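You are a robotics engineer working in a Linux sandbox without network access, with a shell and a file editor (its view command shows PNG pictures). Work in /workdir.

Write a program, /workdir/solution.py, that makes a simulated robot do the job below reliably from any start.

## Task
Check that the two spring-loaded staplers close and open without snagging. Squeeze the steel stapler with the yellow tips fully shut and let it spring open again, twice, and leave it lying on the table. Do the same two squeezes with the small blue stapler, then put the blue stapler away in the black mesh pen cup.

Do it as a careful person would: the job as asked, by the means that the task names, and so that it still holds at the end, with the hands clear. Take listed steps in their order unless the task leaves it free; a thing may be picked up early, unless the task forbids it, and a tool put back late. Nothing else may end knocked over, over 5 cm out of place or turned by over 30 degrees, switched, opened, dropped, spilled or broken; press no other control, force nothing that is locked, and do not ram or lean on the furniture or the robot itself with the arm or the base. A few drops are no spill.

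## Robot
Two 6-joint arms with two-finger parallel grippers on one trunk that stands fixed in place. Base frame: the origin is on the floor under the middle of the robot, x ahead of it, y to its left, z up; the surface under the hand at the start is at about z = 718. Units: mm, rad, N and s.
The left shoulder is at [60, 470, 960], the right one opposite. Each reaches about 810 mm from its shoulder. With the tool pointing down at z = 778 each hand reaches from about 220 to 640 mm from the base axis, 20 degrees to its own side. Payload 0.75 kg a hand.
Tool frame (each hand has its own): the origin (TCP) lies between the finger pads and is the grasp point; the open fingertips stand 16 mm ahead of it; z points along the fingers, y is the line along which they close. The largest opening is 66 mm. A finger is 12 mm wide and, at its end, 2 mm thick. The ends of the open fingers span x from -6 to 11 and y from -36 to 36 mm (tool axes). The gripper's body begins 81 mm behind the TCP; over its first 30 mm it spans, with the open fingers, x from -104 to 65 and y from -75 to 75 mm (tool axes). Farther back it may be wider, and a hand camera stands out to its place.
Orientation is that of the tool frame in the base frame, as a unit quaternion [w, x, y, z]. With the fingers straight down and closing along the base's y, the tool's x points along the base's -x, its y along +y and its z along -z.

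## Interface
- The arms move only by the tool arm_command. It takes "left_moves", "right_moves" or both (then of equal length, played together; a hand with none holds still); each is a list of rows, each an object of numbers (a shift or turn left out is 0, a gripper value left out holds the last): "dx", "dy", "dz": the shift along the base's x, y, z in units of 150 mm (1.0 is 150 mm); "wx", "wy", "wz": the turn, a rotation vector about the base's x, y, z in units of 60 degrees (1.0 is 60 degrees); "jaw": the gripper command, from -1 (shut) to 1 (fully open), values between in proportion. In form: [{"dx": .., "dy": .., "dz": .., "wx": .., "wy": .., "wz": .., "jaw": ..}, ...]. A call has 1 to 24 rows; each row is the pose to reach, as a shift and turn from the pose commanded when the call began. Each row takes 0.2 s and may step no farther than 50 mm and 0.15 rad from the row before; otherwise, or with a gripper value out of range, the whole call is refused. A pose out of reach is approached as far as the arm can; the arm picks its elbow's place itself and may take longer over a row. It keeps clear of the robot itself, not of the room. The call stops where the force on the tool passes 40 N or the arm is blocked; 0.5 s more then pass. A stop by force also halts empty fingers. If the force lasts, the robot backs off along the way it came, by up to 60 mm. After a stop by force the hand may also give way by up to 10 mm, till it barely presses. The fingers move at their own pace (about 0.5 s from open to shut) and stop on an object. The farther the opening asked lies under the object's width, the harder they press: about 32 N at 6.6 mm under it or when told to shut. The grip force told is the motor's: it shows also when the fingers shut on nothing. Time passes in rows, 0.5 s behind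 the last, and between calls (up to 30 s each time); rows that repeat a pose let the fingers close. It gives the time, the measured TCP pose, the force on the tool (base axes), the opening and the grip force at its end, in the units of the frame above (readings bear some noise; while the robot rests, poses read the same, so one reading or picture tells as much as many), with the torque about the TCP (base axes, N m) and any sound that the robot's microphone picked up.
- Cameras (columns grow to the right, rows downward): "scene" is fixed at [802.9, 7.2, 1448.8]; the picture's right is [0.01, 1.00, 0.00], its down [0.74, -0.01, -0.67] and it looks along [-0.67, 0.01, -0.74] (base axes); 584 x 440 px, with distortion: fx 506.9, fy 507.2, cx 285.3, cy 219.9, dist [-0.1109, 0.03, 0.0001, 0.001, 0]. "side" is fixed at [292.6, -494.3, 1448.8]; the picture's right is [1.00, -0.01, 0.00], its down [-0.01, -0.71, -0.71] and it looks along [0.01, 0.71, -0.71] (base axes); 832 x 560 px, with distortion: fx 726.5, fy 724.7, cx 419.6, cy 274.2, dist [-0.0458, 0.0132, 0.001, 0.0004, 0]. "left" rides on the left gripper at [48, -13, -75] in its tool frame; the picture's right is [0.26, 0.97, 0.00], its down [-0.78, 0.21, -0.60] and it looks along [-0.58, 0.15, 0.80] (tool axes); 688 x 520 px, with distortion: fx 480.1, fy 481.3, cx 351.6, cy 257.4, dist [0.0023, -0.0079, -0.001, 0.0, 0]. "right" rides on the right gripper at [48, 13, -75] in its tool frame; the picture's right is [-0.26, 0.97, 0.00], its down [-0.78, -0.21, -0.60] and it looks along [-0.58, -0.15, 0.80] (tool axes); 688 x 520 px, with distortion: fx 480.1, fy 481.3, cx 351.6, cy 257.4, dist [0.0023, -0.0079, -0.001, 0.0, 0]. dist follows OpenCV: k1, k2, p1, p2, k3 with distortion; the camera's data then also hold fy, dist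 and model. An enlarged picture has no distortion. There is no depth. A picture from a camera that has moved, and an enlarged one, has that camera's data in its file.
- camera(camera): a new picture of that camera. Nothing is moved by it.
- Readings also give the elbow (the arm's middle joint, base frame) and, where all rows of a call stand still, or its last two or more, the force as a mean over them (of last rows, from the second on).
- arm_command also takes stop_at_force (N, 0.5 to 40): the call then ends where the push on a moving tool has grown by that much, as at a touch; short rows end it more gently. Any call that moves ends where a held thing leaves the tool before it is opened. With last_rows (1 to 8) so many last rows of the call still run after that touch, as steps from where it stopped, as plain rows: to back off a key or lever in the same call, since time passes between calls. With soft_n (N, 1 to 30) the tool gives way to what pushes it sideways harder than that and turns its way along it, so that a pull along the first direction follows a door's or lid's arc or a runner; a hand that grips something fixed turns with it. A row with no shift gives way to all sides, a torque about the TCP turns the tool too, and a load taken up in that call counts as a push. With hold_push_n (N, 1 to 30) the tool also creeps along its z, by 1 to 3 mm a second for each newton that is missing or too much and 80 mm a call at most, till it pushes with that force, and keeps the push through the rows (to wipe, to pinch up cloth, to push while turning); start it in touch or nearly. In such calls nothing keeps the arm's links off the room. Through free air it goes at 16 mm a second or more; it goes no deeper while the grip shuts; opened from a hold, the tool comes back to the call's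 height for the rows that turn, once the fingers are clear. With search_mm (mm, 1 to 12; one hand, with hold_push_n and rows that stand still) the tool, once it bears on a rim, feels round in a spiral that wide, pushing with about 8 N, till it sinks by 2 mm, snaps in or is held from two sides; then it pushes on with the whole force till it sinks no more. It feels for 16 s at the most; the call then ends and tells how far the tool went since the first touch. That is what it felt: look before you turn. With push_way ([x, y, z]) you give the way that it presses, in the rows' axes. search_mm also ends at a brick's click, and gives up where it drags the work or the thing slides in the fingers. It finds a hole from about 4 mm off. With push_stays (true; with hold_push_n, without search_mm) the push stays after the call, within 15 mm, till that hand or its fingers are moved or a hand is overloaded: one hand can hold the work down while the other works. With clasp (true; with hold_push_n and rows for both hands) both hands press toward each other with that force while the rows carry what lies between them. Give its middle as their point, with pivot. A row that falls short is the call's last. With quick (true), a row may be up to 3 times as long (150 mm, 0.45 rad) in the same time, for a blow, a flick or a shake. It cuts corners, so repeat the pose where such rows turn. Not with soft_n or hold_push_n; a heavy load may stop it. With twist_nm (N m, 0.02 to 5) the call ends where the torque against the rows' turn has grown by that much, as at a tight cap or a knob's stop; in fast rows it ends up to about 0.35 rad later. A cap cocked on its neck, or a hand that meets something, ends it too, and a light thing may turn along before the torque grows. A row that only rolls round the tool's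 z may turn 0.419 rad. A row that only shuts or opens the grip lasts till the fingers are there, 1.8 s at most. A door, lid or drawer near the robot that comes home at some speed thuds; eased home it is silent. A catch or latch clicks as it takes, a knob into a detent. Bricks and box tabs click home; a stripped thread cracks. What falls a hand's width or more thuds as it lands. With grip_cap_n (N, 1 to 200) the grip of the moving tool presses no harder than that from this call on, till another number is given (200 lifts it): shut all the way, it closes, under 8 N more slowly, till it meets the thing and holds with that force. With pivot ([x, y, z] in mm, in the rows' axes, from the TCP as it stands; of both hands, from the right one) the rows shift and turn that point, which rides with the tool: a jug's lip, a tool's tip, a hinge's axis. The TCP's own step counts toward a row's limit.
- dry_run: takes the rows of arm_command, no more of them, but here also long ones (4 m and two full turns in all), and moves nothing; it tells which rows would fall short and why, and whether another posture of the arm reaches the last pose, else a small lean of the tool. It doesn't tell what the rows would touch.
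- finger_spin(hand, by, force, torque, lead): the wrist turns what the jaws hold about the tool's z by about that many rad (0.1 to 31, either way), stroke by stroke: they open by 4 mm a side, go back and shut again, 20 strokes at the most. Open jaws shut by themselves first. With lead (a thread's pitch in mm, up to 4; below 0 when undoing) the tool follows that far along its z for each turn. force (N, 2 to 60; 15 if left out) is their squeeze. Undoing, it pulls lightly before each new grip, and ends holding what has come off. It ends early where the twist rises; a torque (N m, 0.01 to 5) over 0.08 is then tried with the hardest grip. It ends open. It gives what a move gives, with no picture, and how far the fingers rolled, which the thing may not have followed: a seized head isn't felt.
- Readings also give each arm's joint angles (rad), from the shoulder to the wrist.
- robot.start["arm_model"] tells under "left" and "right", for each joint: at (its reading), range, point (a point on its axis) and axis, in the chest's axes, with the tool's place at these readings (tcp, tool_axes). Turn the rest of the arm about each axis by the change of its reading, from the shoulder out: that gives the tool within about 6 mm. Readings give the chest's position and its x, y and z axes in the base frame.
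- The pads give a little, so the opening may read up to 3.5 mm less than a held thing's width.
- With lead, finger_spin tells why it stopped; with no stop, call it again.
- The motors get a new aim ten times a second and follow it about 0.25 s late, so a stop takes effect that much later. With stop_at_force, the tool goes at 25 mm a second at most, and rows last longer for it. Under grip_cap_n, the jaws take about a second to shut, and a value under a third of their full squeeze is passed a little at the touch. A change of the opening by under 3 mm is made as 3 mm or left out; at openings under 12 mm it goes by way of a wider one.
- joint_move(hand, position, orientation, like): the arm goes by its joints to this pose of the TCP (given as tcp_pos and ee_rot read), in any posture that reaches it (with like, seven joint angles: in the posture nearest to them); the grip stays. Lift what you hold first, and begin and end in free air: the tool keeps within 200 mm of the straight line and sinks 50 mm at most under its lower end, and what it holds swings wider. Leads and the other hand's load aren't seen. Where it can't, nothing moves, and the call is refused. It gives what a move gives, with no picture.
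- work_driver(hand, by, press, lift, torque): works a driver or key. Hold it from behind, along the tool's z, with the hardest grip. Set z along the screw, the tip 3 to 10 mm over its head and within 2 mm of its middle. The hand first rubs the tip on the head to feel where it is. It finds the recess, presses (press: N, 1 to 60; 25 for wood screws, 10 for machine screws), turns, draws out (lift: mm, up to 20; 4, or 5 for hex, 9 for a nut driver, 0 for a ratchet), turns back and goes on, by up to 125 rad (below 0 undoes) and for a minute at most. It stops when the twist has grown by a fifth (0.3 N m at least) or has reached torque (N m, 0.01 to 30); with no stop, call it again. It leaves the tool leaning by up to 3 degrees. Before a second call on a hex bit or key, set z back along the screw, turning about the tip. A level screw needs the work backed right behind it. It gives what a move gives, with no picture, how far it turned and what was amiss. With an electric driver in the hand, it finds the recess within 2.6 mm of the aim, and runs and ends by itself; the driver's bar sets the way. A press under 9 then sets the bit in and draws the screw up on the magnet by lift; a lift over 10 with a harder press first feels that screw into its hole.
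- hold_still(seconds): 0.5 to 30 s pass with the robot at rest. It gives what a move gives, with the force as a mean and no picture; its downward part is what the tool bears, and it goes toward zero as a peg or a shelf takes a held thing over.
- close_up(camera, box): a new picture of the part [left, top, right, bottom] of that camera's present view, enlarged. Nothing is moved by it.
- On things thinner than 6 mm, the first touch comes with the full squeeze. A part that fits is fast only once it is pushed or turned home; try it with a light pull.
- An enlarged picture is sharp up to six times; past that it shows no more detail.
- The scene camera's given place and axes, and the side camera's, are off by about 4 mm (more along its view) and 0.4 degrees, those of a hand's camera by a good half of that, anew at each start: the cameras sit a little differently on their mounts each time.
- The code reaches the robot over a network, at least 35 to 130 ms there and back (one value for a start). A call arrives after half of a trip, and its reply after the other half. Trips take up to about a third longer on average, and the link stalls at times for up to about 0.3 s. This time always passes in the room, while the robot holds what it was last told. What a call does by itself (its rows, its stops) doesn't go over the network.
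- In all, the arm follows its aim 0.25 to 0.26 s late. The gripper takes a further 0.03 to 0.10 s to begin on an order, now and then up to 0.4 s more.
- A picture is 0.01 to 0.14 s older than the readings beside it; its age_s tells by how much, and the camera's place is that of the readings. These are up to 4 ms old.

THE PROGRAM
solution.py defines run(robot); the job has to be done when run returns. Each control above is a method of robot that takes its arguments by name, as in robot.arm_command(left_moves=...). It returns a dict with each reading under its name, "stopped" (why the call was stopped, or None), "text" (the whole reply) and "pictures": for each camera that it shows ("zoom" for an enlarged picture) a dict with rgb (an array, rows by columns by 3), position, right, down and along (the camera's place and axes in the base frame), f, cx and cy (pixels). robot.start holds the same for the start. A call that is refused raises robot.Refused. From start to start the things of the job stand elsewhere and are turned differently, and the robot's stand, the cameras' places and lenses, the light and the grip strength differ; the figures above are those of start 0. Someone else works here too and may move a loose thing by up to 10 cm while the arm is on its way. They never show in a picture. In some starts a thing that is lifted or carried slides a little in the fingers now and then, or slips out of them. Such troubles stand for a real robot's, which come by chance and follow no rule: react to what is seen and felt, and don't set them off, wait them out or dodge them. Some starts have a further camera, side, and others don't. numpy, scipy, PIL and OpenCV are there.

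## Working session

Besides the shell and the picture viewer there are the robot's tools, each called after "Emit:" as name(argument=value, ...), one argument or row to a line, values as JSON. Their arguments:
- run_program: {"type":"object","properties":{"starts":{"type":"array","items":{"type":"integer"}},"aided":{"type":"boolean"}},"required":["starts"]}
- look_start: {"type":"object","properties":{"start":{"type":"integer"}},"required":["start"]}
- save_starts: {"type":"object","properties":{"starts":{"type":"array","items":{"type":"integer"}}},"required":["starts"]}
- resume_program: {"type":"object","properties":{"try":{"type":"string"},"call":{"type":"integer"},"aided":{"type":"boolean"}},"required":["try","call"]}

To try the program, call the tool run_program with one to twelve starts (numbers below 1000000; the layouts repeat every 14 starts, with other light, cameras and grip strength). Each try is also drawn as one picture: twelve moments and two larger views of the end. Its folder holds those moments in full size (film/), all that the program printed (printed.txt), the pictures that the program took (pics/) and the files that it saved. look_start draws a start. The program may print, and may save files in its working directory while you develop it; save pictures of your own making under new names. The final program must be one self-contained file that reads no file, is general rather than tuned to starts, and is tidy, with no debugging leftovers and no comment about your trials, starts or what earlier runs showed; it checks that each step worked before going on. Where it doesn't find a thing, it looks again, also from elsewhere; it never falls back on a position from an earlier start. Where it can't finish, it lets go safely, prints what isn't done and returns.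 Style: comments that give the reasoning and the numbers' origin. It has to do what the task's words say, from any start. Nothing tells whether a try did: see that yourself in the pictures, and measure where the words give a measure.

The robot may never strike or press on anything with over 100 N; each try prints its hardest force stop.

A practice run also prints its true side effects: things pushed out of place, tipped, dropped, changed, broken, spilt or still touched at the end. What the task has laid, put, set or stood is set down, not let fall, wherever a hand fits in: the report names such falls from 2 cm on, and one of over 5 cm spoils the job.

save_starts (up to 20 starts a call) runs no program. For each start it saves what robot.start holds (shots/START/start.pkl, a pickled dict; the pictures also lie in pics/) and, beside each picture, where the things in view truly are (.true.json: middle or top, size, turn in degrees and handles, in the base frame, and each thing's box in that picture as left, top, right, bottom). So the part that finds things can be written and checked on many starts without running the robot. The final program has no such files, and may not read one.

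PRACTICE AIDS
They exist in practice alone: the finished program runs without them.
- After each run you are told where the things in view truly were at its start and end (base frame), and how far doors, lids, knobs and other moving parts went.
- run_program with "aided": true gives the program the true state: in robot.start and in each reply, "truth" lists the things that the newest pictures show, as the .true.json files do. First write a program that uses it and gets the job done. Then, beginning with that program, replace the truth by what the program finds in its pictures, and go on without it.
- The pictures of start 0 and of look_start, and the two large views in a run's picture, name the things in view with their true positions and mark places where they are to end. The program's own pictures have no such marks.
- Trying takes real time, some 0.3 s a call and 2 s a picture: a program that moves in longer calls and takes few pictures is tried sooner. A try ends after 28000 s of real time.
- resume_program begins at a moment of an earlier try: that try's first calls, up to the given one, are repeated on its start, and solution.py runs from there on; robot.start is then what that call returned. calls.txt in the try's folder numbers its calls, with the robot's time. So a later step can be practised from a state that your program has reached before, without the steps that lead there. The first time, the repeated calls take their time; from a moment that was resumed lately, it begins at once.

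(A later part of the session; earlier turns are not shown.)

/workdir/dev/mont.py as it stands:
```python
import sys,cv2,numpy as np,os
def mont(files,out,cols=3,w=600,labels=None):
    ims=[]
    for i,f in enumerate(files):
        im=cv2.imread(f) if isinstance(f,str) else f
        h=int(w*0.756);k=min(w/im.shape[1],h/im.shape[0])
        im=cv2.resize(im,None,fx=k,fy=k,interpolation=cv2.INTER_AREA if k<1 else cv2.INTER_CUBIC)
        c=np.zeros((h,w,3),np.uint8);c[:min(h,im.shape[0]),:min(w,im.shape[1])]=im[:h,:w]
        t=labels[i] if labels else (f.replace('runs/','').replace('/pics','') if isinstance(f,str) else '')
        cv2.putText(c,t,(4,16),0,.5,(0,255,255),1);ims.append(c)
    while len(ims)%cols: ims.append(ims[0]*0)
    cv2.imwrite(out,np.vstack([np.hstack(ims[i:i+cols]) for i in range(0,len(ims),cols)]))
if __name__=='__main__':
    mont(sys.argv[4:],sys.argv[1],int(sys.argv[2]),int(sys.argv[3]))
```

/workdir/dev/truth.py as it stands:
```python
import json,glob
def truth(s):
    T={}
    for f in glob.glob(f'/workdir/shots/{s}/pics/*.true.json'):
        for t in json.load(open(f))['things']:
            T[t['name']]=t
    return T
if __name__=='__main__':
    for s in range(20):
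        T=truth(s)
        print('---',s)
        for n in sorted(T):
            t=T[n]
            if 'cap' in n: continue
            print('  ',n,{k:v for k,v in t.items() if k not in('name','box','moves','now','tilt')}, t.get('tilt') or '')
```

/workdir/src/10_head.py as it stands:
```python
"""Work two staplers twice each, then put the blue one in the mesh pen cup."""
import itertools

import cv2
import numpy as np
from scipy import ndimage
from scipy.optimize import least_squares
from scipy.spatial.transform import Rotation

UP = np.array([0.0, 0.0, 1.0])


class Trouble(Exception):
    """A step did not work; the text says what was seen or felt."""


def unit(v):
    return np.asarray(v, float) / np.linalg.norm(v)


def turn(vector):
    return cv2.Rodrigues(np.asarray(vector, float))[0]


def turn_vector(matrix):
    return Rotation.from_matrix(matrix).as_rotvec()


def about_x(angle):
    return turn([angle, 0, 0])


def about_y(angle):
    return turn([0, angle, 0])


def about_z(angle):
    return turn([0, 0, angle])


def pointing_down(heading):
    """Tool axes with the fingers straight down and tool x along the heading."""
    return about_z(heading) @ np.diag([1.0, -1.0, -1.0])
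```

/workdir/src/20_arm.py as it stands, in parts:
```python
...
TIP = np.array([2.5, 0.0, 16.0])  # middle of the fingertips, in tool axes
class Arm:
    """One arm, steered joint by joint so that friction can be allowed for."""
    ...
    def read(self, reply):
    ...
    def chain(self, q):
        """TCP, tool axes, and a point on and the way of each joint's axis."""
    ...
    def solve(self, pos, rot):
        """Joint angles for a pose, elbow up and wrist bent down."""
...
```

View /workdir/dev/m1.png

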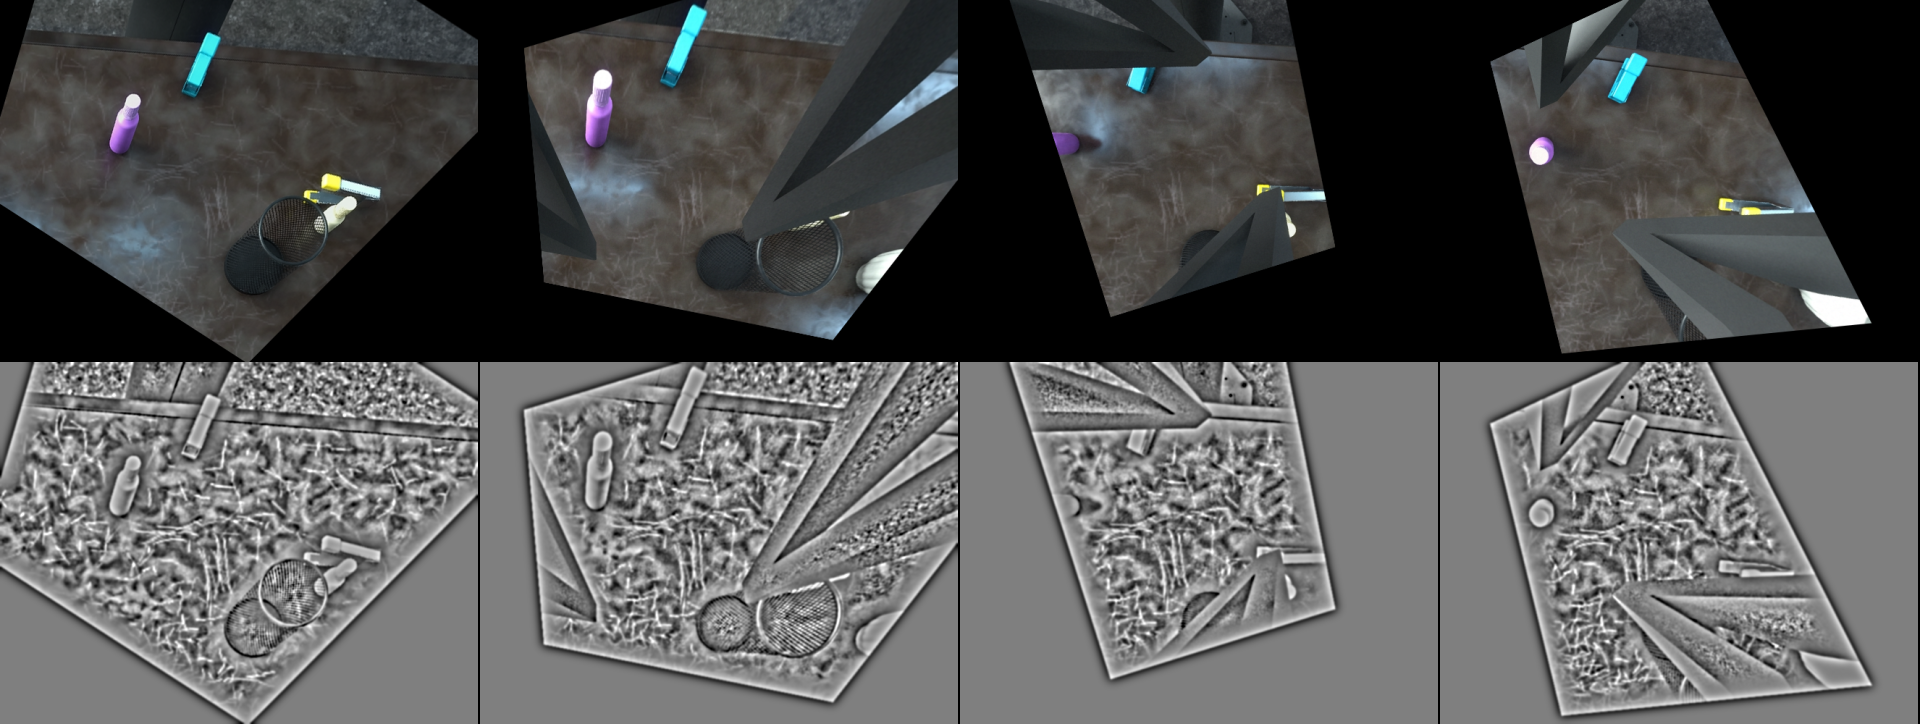

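```bash
cd /workdir && cat > src/30_view.py <<'E'
# --------------------------------------------------------------------------
# Pictures, and their registration on the table's grain
# --------------------------------------------------------------------------

# A finger's outline, measured in enlarged pictures of the hand. Per line:
# tool z, x from and to, and y of the inner and outer face beyond half the
# opening. The inner faces lean back, so the fingers grip with their tips.
FINGER = np.array([[16, -4, 9, 0, 2], [-6, -11, 14, 2.5, 12], [-32, -20, 20, 5.5, 24],
                   [-44, -25, 30, 7, 27], [-70, -25, 30, 8, 28]], float)


def finger_corners(sections, opening, side):
    return np.array([[x, side * (opening / 2 + y), z]
                     for z, x0, x1, y0, y1 in sections
                     for x in (x0, x1) for y in (y0, y1)])


def sample(image, pixels):
    """Image values at an array of (column, row); 0 outside the image."""
    flat = np.asarray(pixels, np.float32).reshape(-1, pixels.shape[-2], 2)
    values = cv2.remap(image, flat, None, cv2.INTER_LINEAR)
    return values.reshape(pixels.shape[:-1] + image.shape[2:])


def blur(image, sigma):
    return cv2.GaussianBlur(np.asarray(image, np.float32), (0, 0), sigma)


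def fill_hull(image, pixels, value):
    hull = cv2.convexHull(np.clip(pixels * 16, -1e6, 1e6).round().astype(np.int32))
    cv2.fillConvexPoly(image, hull, value, shift=4)


class View:
    """A picture without lens distortion, and the pose of its camera."""

    def __init__(self, picture, arm=None):
        self.lens = np.array([[picture["f"], 0, picture["cx"]],
                              [0, picture.get("fy", picture["f"]), picture["cy"]],
                              [0, 0, 1]], float)
        self.rgb = np.ascontiguousarray(picture["rgb"], np.uint8)
        if "dist" in picture:
            self.rgb = cv2.undistort(self.rgb, self.lens,
                                     np.array(picture["dist"], float))
        # The logarithm makes contrasts independent of the light's strength.
        self.shade = np.log(self.rgb.mean(2, dtype=np.float32) + 5)
        self.pos = np.array(picture["position"], float)
        axes = np.array([picture["right"], picture["down"], picture["along"]], float)
        self.rot = Rotation.from_matrix(axes.T).as_matrix()
        self.told = self.pos, self.rot
        # Stated doubt of the told pose, as (mm, rad).
        self.doubt = (4.0, 0.06) if arm else (5.0, 0.007)
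        # 1 where the picture shows the room and not the camera's own fingers.
        self.clear = np.zeros(self.shade.shape, np.float32)
        self.clear[2:-2, 2:-2] = 1
        if arm:
            for side, k in itertools.product((-1, 1), range(len(FINGER) - 1)):
                corners = finger_corners(FINGER[k:k + 2], arm.width, side)
                # Grown by 3.5 mm for the doubt of the camera's mount.
                corners = (corners[:, None] + 3.5 * np.r_[np.eye(3), -np.eye(3)])
                corners = arm.pos + corners.reshape(-1, 3) @ arm.rot.T
                fill_hull(self.clear, self.project(corners), 0)

    def project(self, points):
        v = (points - self.pos) @ (self.rot @ self.lens.T)
        return v[..., :2] / np.maximum(v[..., 2:], 1.0)

    def rays(self, pixels):
        v = np.concatenate([pixels, np.ones_like(pixels[..., :1])], -1)
        return v @ (self.rot @ np.linalg.inv(self.lens)).T

    def at_height(self, pixels, z):
        rays = self.rays(np.asarray(pixels, float))
        return self.pos + rays * (z - self.pos[2]) / np.minimum(rays[..., 2:], -1e-3)

    def pixels_per_mm(self, point):
        return self.lens[0, 0] / max((point - self.pos) @ self.rot[:, 2], 30.0)

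    @property
    def error(self):
        """Pose minus told pose: shift and turn, in units of their doubts."""
        return np.r_[(self.pos - self.told[0]) / self.doubt[0],
                     turn_vector(self.rot @ self.told[1].T) / self.doubt[1]]

    @error.setter
    def error(self, value):
        self.pos = self.told[0] + value[:3] * self.doubt[0]
        self.rot = turn(value[3:] * self.doubt[1]) @ self.told[1]


# The part of the table that the arms can work on (x and y, from and to).
AREA = np.array([[160.0, -480.0], [840.0, 480.0]])


def grid(cell, z, area=AREA):
    x, y = np.meshgrid(*(np.arange(*span, cell) for span in area.T), indexing="ij")
    return np.stack([x, y, np.full_like(x, z)], -1)


class Table:
    """The table top and a map of its grain.

    A hand's camera truly looks 2 to 6 degrees from where it is read, which is
    centimetres on the table. Matching each picture to the map gives its true
    pose, and with it that of the fingers, in the frame the things are found in.
    """

    COARSE, FINE = 2.0, 1.0  # mm a map cell; the veins are 1 to 2 mm wide

    def __init__(self):
        self.z = 718.0  # the stated rough height, until adjust() measures it
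        self.maps = {}

    def grain(self, view, cell):
        """The view's grain seen from above at unit contrast, and its weight."""
        points = grid(cell, self.z)
        pixels = view.project(points)
        # Smooth near views down to the map's resolution before sampling.
        fineness = view.lens[0, 0] * cell / (1.3 * (view.pos[2] - self.z))
        shade = sample(blur(view.shade, max(0.3, 0.4 * fineness)), pixels)
        seen = cv2.erode(np.float32(sample(view.clear, pixels) > 0.99), None)
        detail = (blur(shade * seen, 1.0) / (blur(seen, 1.0) + 1e-6)
                  - blur(shade * seen, 4.0) / (blur(seen, 4.0) + 1e-6)) * seen
        detail /= np.sqrt(blur(detail * detail, 5.0) + 2e-5)
        rays = view.pos - points
        steepness = rays[..., 2] / np.linalg.norm(rays, axis=-1)
        return detail, np.float32(seen * steepness ** 2)

    def add(self, view):
        for cell in (self.COARSE, self.FINE):
            detail, weight = self.grain(view, cell)
            total, weights = self.maps.get(cell, (0, 0))
            self.maps[cell] = total + detail * weight, weights + weight

    def matches(self, grain, other, cell, reach, most):
        """Table points of patches of one grain, and where the other shows them."""
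        (detail, weight), (reference, known) = grain, other
        half, reach = 12, int(reach / cell)
        usable = cv2.blur(np.float32((weight > 0) & (known > 0)), (25, 25),
                          borderType=cv2.BORDER_CONSTANT) > 0.97
        stride = max(8, int(np.sqrt(usable.sum() / most)))
        reference = np.pad(reference, reach)
        pairs = []
        for i, j in np.argwhere(usable[::stride, ::stride]) * stride:
            window = reference[i - half:i + half + 2 * reach + 1,
                               j - half:j + half + 2 * reach + 1]
            patch = detail[i - half:i + half + 1, j - half:j + half + 1]
            score = cv2.matchTemplate(window, patch, cv2.TM_CCOEFF_NORMED)
            _, best, _, (v, u) = cv2.minMaxLoc(score)
            if best > 0.5 and 0 < u < 2 * reach and 0 < v < 2 * reach:
                # A parabola through the peak gives the fraction of a cell.
                low = np.array([score[u - 1, v], score[u, v - 1]])
                high = np.array([score[u + 1, v], score[u, v + 1]])
                part = 0.5 * (high - low) / (2 * best - low - high + 1e-6)
                pairs.append([(i, j), part + (i + u - reach, j + v - reach)])
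        pairs = AREA[0] + cell * np.reshape(pairs, (-1, 2, 2))
        return np.insert(pairs, 2, self.z, axis=2).transpose(1, 0, 2)

    def register(self, view):
        """Correct the view's pose by the map. False leaves it as it was."""
        first = view.error
        # 6 degrees on a slanting ray shift it by a fifth of the camera's height.
        wide = min(0.2 * (view.pos[2] - self.z) + 10, 70)
        for cell, reach, slack in ((self.COARSE, wide, 3.0), (self.FINE, 8, 1.2)):
            total, weights = self.maps[cell]
            here, there = self.matches(self.grain(view, cell),
                                       (total / (weights + 1e-6), weights),
                                       cell, reach, 250)
            agree = np.zeros(len(here), bool)
            if len(here) >= 10:
                agree = cv2.findHomography(here[:, :2], there[:, :2],
                                           cv2.RANSAC, slack)[1].ravel() > 0
            # Any 4 patches fit a homography; 10 don't by chance.
            found = agree.sum() >= 10
            if found:
                pixels, there = view.project(here[agree]), there[agree]

                def misfit(error):
                    view.error = error
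                    # Patches match to about 0.3 mm.
                    off = (view.at_height(pixels, self.z) - there)[:, :2] / 0.3
                    return np.r_[soften(off).ravel(), error]

                view.error = least_squares(misfit, view.error).x
                found = np.abs(view.error).max() < 5
                view.dbg = (len(here), int(agree.sum()), round(float(np.median(np.linalg.norm(view.at_height(pixels, self.z) - there, axis=1))), 2))  #DBG
            if not found:
                view.error = first
        return found

    def adjust(self, views):
        """Build the map from first views; fit their poses and the table's height."""
        self.add(views[0])
        linked = views[:1]
        for view in views[1:] * 2:  # twice, as a later view may bridge a gap
            if view not in linked and self.register(view):
                self.add(view)
                linked.append(view)
        grains = [self.grain(view, self.FINE) for view in linked]
        ties = []
        for a, b in itertools.combinations(range(len(linked)), 2):
            here, there = self.matches(grains[a], grains[b], self.FINE, 4, 120)
            if len(here) >= 10:
                ties.append((linked[a], linked[a].project(here),
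                             linked[b], linked[b].project(there)))
        rough = self.z

        def misfit(x):
            self.z = rough + 10 * x[0]  # the stand's height varies by 1 cm
            for view, error in zip(linked, x[1:].reshape(-1, 6)):
                view.error = error
            # Measured against the cameras' height, so that shrinking the
            # whole scene gains nothing; patches match to 1/1000 of it.
            height = np.mean([view.pos[2] for view in linked]) - self.z
            return np.concatenate([x] + [
                soften((a.at_height(u, self.z) - b.at_height(v, self.z))[:, :2]
                       * 1000 / height).ravel() for a, u, b, v in ties])

        first = np.concatenate([[0]] + [view.error for view in linked])
        misfit(least_squares(misfit, first, max_nfev=15).x)
        self.maps = {}
        for view in linked:
            self.add(view)
        return linked


E
cat >> src/10_head.py <<'E'
def soften(misfit):
    """Residuals whose squares grow only logarithmically, to tame outliers."""
    return np.sign(misfit) * np.sqrt(2 * np.log1p(0.5 * misfit * misfit))


E
cat > dev/load.py <<'E'
import sys,glob,pickle,time,types
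sys.path.insert(0,'/workdir/dev')
for f in sorted(glob.glob('/workdir/src/*.py')): exec(compile(open(f).read(),f,'exec'))
from mont import mont
from truth import truth
np.set_printoptions(precision=1,suppress=True,linewidth=170)
def fake(pos,rot,width,name='right'): return types.SimpleNamespace(pos=pos,rot=rot,width=width,name=name)
def startviews(s):
    S=pickle.load(open(f'/workdir/shots/{s}/start.pkl','rb'));V=[]
    for c in ['scene','side','left','right']:
        a=None
        if c in('left','right'):
            w,x,y,z=S[c+'_ee_rot'];a=fake(np.array(S[c+'_tcp_pos']),Rotation.from_quat([x,y,z,w]).as_matrix(),66,c)
        if c in S['pictures']: V.append(View(S['pictures'][c],a))
    return V
E
cat > /tmp/r.py <<'E'
exec(open('dev/load.py').read())
for s in (18,16):
    Lg=pickle.load(open(f'runs/007_start{s}/log.pkl','rb'))
    V=[View(list(d['pictures'].values())[0],a and fake(a[0],a[1],66)) for a,d in Lg]
    T=Table();t=time.time();S=startviews(s)
    lk=T.adjust([S[0]]+S[2:]+V[2:6]);print(len(lk),T.z,truth(s)['steel stapler']['foot_top_z'],time.time()-t)
    for v,(a,d) in zip(V[2:],Lg[2:]):
        v.error=np.zeros(6);t=time.time();ok=T.register(v)
        dR=v.rot@v.told[1].T;tip=a[0]+a[1]@TIP;e=v.pos+dR@(tip-v.told[0])-tip
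        print(ok,getattr(v,'dbg',0),'tip',e,'rot',np.degrees(turn_vector(dR)),'tool',np.degrees(turn_vector(dR))@a[1],'q',a[2],'%.2f'%(time.time()-t))
E
python3 /tmp/r.py
```

```text
6 719.6005123288069 [722.0, 743.0] 3.192600965499878
True (201, 193, 0.19) tip [3.1 2.7 4.9] rot [ 1.4 -3.7  0. ] tool [ 1.4  3.6 -0.9] q [ 0.5  0.7  1.   0.2  1.1 -2.7] 0.18
True (276, 261, 0.15) tip [3.1 0.3 0.7] rot [ 2.9 -3.2 -1.4] tool [-4.3  1.1 -1. ] q [0.8 0.8 0.9 0.5 1.3 1.8] 0.18
True (263, 260, 0.14) tip [ 0.5 12.1 -3.2] rot [ 3.2 -1.1  2.3] tool [ 3.2 -2.4 -0.8] q [ 1.   0.5  1.4 -0.4  1.4 -1. ] 0.17
True (214, 201, 0.22) tip [-8.1 10.3  3. ] rot [ 2.9 -1.6  2.5] tool [ 2.4  3.2 -0.8] q [ 1.1  0.4  1.4 -0.5  1.  -2.5] 0.17
True (189, 175, 0.18) tip [ 5.6 -1.6 -4.2] rot [ 1.1 -3.7 -1.8] tool [-4.1 -0.7 -0.9] q [0.5 0.7 1.2 0.7 1.4 1.5] 0.16
True (163, 137, 0.23) tip [ 4.5 -3.1  0.7] rot [ 0.9 -4.  -1.4] tool [-3.5  2.4 -0.9] q [0.6 0.3 1.8 0.6 0.8 2.2] 0.16
True (203, 187, 0.18) tip [ 9.1 -5.  -6.6] rot [ 0.3 -3.7 -1.8] tool [-0.2 -4.  -1. ] q [ 0.4  0.1  2.   0.8  1.2 -0. ] 0.17
True (239, 229, 0.13) tip [ 6.9 -0.2 -0.4] rot [ 2.1 -3.8 -0.6] tool [-2.7 -3.3 -0.9] q [0.6 0.3 1.5 0.4 1.2 0.6] 0.17
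True (213, 191, 0.19) tip [1.8 1.1 5.9] rot [ 1.8 -3.8 -0.4] tool [-1.2  3.9 -0.9] q [0.6 0.1 1.7 0.3 0.7 2.9] 0.17
True (199, 188, 0.17) tip [-0.9 12.1 -0.6] rot [ 3.1 -1.3  2.3] tool [ 3.7 -1.6 -0.8] q [ 1.   0.5  1.4 -0.4  1.3 -1.2] 0.17
True (228, 216, 0.17) tip [5.7 1.9 0.9] rot [ 3.  -3.2 -0.5] tool [-3.5 -2.6 -0.9] q [0.9 0.2 1.8 0.4 1.  0.9] 0.18
True (149, 114, 0.28) tip [5.3 6.3 1.7] rot [ 3.2 -2.7  1. ] tool [ 0.5 -4.2 -0.9] q [ 0.8  0.2  1.7 -0.   1.1 -0.2] 0.18
True (209, 190, 0.16) tip [1.4 0.8 2.8] rot [ 3.2 -3.  -1. ] tool [-4.   1.7 -0.9] q [0.9 0.7 0.8 0.4 1.3 2. ] 0.17
True (229, 210, 0.19) tip [-8.1  8.7  5. ] rot [ 3.2 -1.8  2. ] tool [ 1.2  3.9 -0.8] q [ 1.   0.2  1.9 -0.4  0.6 -2.8] 0.16
True (208, 200, 0.19) tip [ 4.  -2.5 -0.3] rot [ 0.6 -3.8 -1.8] tool [-3.2  2.7 -0.9] q [0.4 0.9 0.7 0.7 1.4 2.4] 0.15
True (211, 197, 0.19) tip [ 2.5 10.8 -3.2] rot [ 3.6 -1.3  1.6] tool [ 2.  -3.5 -0.9] q [ 1.   0.5  1.3 -0.2  1.5 -0.6] 0.16
True (153, 130, 0.25) tip [ 4.7  7.2 -1.6] rot [ 3.3 -2.5  1.2] tool [ 0.5 -4.1 -0.9] q [ 0.8  0.7  1.1 -0.1  1.5 -0.2] 0.16
True (151, 119, 0.36) tip [7.2 3.2 3.8] rot [ 2.1 -3.4 -0.1] tool [ 3.6 -1.3 -1. ] q [ 0.6  0.5  1.4  0.3  1.  -1.3] 0.17
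True (200, 182, 0.19) tip [0.4 2.  5.7] rot [ 2.7 -3.3 -0.2] tool [-2.3  3.5 -0.8] q [0.8 0.3 1.5 0.2 0.8 2.5] 0.16
True (202, 187, 0.12) tip [ 3.4  2.6 -3.2] rot [ 2.9 -3.1 -1.1] tool [-4.3 -0.6 -0.9] q [0.7 0.8 0.8 0.5 1.7 1.5] 0.15
True (221, 214, 0.14) tip [ 5.6  1.3 -2.2] rot [ 2.4 -3.4 -1.3] tool [-4.  -1.3 -0.9] q [0.7 0.4 1.4 0.5 1.4 1.3] 0.16
True (203, 182, 0.25) tip [3.3 1.5 0.5] rot [ 2.3 -3.7 -0.8] tool [-4.1  1.3 -1. ] q [0.7 0.4 1.4 0.4 1.3 1.9] 0.16
True (165, 127, 0.22) tip [ 5.7  5.1 -3.7] rot [ 3.3 -2.8 -0.1] tool [ 0.3 -4.2 -0.9] q [ 0.8  0.8  0.8  0.2  1.7 -0.1] 0.16
True (223, 204, 0.17) tip [-0.5  5.4  3.4] rot [ 3.8 -2.3  1. ] tool [-4.4 -0.5 -0.9] q [ 1.1  0.7  1.1 -0.   1.2  1.4] 0.16
True (126, 112, 0.22) tip [-0.2  8.9  1.6] rot [ 2.7 -2.6  1.4] tool [ 2.6  2.9 -0.8] q [ 0.8  0.9  0.7 -0.2  1.4 -2.4] 0.15
True (179, 163, 0.23) tip [-7.2  7.5  3.1] rot [ 3.7 -1.   2.4] tool [-4.2  1.4 -0.8] q [ 1.3  0.7  1.1 -0.4  1.1  1.9] 0.15
6 713.6350615007271 [716.0, 737.0] 2.72091007232666
True (211, 188, 0.22) tip [7.1 3.5 8.3] rot [ 4.4 -0.2  0.2] tool [4.3 0.4 0.6] q [ 0.5  0.7  1.   0.2  1.1 -2.7] 0.16
True (210, 185, 0.2) tip [ 3.  10.1 15.7] rot [5.1 0.7 0.1] tool [-1.4  4.9 -0.9] q [0.8 0.8 0.8 0.5 1.4 1.8] 0.15
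True (244, 236, 0.18) tip [-6.7  4.1 -2.9] rot [3.5 3.5 0.4] tool [-1.1 -4.8 -0.4] q [ 1.   0.4  1.5 -0.4  1.4 -1. ] 0.15
True (251, 237, 0.16) tip [-1.5  4.8  2.8] rot [2.7 2.7 0.7] tool [ 3.6 -0.8  1.2] q [ 1.1  0.4  1.4 -0.5  1.  -2.5] 0.16
True (174, 153, 0.24) tip [ 8.7  9.4 14.7] rot [ 5.2 -0.7 -1.3] tool [-3.   4.3 -1.1] q [0.5 0.7 1.2 0.7 1.4 1.5] 0.15
True (187, 159, 0.18) tip [10.5  5.6 11.7] rot [ 3.9 -0.7 -1.8] tool [0.  4.2 1.2] q [0.6 0.3 1.8 0.6 0.8 2.2] 0.16
True (190, 173, 0.26) tip [ 7.4  7.8 12. ] rot [ 4.4 -1.5 -2.2] tool [-4.5 -2.5 -0.3] q [ 0.4  0.1  2.   0.8  1.2 -0. ] 0.16
True (198, 178, 0.26) tip [ 1.1 10.5 10.7] rot [ 4.7 -0.1 -0.3] tool [-4.7  0.7 -0.2] q [0.6 0.3 1.5 0.4 1.2 0.6] 0.16
True (191, 167, 0.19) tip [ 7.2  3.2 11.5] rot [ 3.8 -0.2 -0.8] tool [1.9 2.9 1.7] q [0.6 0.1 1.7 0.3 0.7 2.8] 0.17
True (223, 210, 0.19) tip [-4.8  4.1 -1.1] rot [3.4 3.2 0.6] tool [-0.  -4.7  0.1] q [ 1.   0.5  1.4 -0.4  1.2 -1.2] 0.16
True (217, 199, 0.22) tip [-1.1 11.3 10.6] rot [ 4.3  0.9 -0.8] tool [-4.2  1.4  0.7] q [0.8 0.2 1.8 0.4 1.  0.9] 0.16
True (175, 135, 0.33) tip [-4.8  7.8  4. ] rot [ 4.2  1.4 -0.2] tool [-3.4 -2.9  0.7] q [ 0.8  0.2  1.7 -0.   1.1 -0.2] 0.16
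True (202, 185, 0.19) tip [ 2.   9.  16.1] rot [4.7 1.  0.7] tool [-0.6  4.8 -0.5] q [0.9 0.7 0.7 0.4 1.3 2. ] 0.15
True (222, 195, 0.17) tip [0.3 4.7 5.2] rot [ 2.8  1.9 -0.3] tool [2.4 1.  2.2] q [ 1.   0.2  1.9 -0.4  0.6 -2.9] 0.16
True (181, 147, 0.31) tip [10.3  4.6 13.9] rot [ 5.1 -1.3 -0.3] tool [ 1.7  4.8 -1.2] q [0.4 1.  0.7 0.6 1.4 2.4] 0.16
True (210, 190, 0.2) tip [-7.5  6.5  0.1] rot [4.1 3.5 0.6] tool [-2.9 -4.4 -1.2] q [ 1.   0.5  1.4 -0.2  1.5 -0.6] 0.16
True (176, 145, 0.34) tip [-5.5  8.1  2.1] rot [4.7 2.3 0.8] tool [-4.2 -2.9 -1. ] q [ 0.8  0.6  1.1 -0.1  1.5 -0.2] 0.17
True (204, 156, 0.33) tip [3.7 4.3 7.6] rot [ 4.4  0.1 -0.6] tool [ 1.1 -4.3  0.9] q [ 0.6  0.5  1.4  0.3  1.  -1.3] 0.18
True (200, 179, 0.17) tip [ 5.   6.6 12.2] rot [ 3.7  0.7 -0.5] tool [1.  3.3 1.6] q [0.8 0.3 1.5 0.2 0.8 2.5] 0.16
True (207, 175, 0.21) tip [ 1.1 12.1 13.1] rot [5.5 1.2 0.3] tool [-2.9  4.4 -2. ] q [0.8 0.8 0.8 0.5 1.6 1.5] 0.16
True (196, 170, 0.18) tip [ 2.2 11.6 13.7] rot [ 5.2  0.4 -0.4] tool [-3.8  3.5 -0.9] q [0.7 0.4 1.4 0.5 1.4 1.2] 0.16
True (206, 183, 0.21) tip [ 3.4 11.6 12.5] rot [ 4.8  0.5 -0.1] tool [-0.7  4.8 -0.3] q [0.7 0.4 1.4 0.4 1.3 1.9] 0.16
True (197, 178, 0.23) tip [-3.4  8.4  7.6] rot [5.5 1.6 0.8] tool [-4.4 -3.  -2.2] q [ 0.8  0.8  0.8  0.2  1.7 -0.1] 0.16
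True (201, 180, 0.27) tip [-5.  10.8  7.6] rot [3.7 2.3 0.7] tool [-2.6  3.6  0.3] q [ 1.1  0.7  1.1 -0.   1.2  1.4] 0.16
True (190, 161, 0.22) tip [0.9 7.6 3.4] rot [4.1 2.1 1.4] tool [ 4.5 -1.6 -0.6] q [ 0.8  0.9  0.7 -0.1  1.4 -2.4] 0.16
True (182, 159, 0.32) tip [-7.6  9.   1.8] rot [2.1 3.4 0.9] tool [-0.4  4.   0.6] q [ 1.3  0.7  1.  -0.4  1.1  1.9] 0.17
```

```bash
cd /workdir && cat >> dev/load.py <<'E'
def mkarm(s,name):
    S=pickle.load(open(f'/workdir/shots/{s}/start.pkl','rb'))
    a=Arm.__new__(Arm);a.name=name;a.side=1 if name=='left' else -1;a.shoulder=np.array([60,470*a.side,960.]);a.read(S);return a
E
cat > /tmp/r.py <<'E'
exec(open('dev/load.py').read())
for s in (18,16):
    Lg=pickle.load(open(f'runs/007_start{s}/log.pkl','rb'))
    V=[View(list(d['pictures'].values())[0],a and fake(a[0],a[1],66)) for a,d in Lg]
    T=Table();S=startviews(s);arm=mkarm(s,'right')
    lk=T.adjust([S[0]]+S[2:]+V[2:6]);A=[];B=[]
    for v,(a,d) in zip(V[2:],Lg[2:]):
        T.register(v)
        p,R,pts,ax=arm.chain(a[2]);c=v.told[0]
        J=np.vstack([np.cross(ax,c-pts).T,ax.T*100])
        grav=np.array([np.cross(ax[j],(pts[3]+R[:,2]*80)-pts[j])[2] for j in range(6)])/400
        A.append(np.c_[J*.04,np.r_[np.eye(3),np.zeros((3,3))]*4,np.r_[np.cross(np.eye(3),c-[400,0,800]).T,np.eye(3)*100]*.005,np.r_[R,R*0]*2.5,np.r_[R*0,R*100]*.004,(J*grav)[:,1:5]*.01])
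        B.append(np.r_[v.pos-c,turn_vector(v.rot@v.told[1].T)*100])
    A=np.array(A);B=np.array(B)
    for n,m in ((18,26),(22,26),(22,4),(22,8)):
        a=A[:m,:,:n].reshape(-1,n);b=B[:m].ravel()
        x=np.linalg.solve(a.T@a+np.eye(n)*.5,a.T@b);r=B-A[:,:,:n]@x
        print(s,n,m,'rms',np.sqrt((r**2).mean(0)).round(2).tolist(),'dq deg',np.degrees(x[:6]*.04),'base',x[6:9]*4,'mount',x[12:15]*2.5,x[18:])
ims=[]
for s in range(12):
    S=pickle.load(open(f'/workdir/shots/{s}/start.pkl','rb'));v=startviews(s)[-1];a=mkarm(s,'right')
    im=(255*(v.rgb[:,:,::-1]/255.)**.5).astype(np.uint8);row=[]
    for side in(-1,1):
        P=v.project(a.pos+finger_corners(FINGER[:2],66,side)@a.rot.T);c=P[:4].mean(0).round().astype(int)-[40,30]
        cr=cv2.resize(im[c[1]:c[1]+80,c[0]:c[0]+80],None,fx=3,fy=3,interpolation=cv2.INTER_CUBIC)
        for p in P: cv2.circle(cr,tuple(((p-c)*3+1).astype(int)),2,(0,0,255),-1)
        row.append(cr)
    ims.append(np.hstack(row))
cv2.imwrite('dev/m1.png',np.vstack([np.hstack(ims[i:i+4]) for i in (0,4,8)]))
E
python3 /tmp/r.py
```

```text
18 18 26 rms [0.31, 0.54, 0.33, 0.21, 0.12, 0.1] dq deg [ 0.2 -0.1 -0.2 -0.1 -3.8 -0.8] base [-6.9 -5.5 -4.2] mount [-1.5 -2.5 -2. ] []
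18 22 26 rms [0.31, 0.54, 0.32, 0.2, 0.12, 0.09] dq deg [ 0.2 -0.  -0.4 -0.1 -3.9 -0.8] base [-7.  -5.6 -4. ] mount [-1.5 -2.5 -1.9] [ 0.1 -0.4 -0.2 -0. ]
18 22 4 rms [0.77, 0.97, 0.4, 0.27, 0.2, 0.11] dq deg [ 0.1 -0.2 -0.  -0.  -3.9 -0.9] base [-6.3 -5.  -1.5] mount [-2.4 -3.1 -1.4] [-0.3  0.1 -0.2  0.1]
18 22 8 rms [0.48, 0.65, 0.35, 0.26, 0.23, 0.12] dq deg [ 0.1 -0.1 -0.1 -0.1 -3.8 -0.8] base [-6.  -4.6 -2.9] mount [-2.  -2.5 -1.6] [-0.  -0.1 -0.1 -0. ]
16 18 26 rms [0.39, 0.34, 0.26, 0.09, 0.08, 0.11] dq deg [-1.  -0.2 -0.2  4.3 -1.6 -2.5] base [-2.2  0.9 -0.3] mount [ 3.2  1.5 -2.3] []
16 22 26 rms [0.38, 0.33, 0.25, 0.09, 0.08, 0.1] dq deg [-1.  -0.1  0.   4.3 -1.6 -2.5] base [-2.1  0.9  0. ] mount [ 3.2  1.5 -2.3] [ 0.   0.5 -0.3  0.2]
16 22 4 rms [0.94, 0.48, 0.56, 0.19, 0.11, 0.1] dq deg [-0.9  0.4 -0.8  4.4 -1.5 -2.3] base [-2.2 -2.2  0.8] mount [ 3.   1.8 -1.6] [ 0.1  0.1  0.  -0. ]
16 22 8 rms [0.43, 0.44, 0.35, 0.1, 0.12, 0.11] dq deg [-1.  -0.1 -0.1  4.3 -1.6 -2.5] base [-2.1 -0.1  0.3] mount [ 3.   1.5 -1.7] [ 0.   0.4 -0.1  0.1]
```

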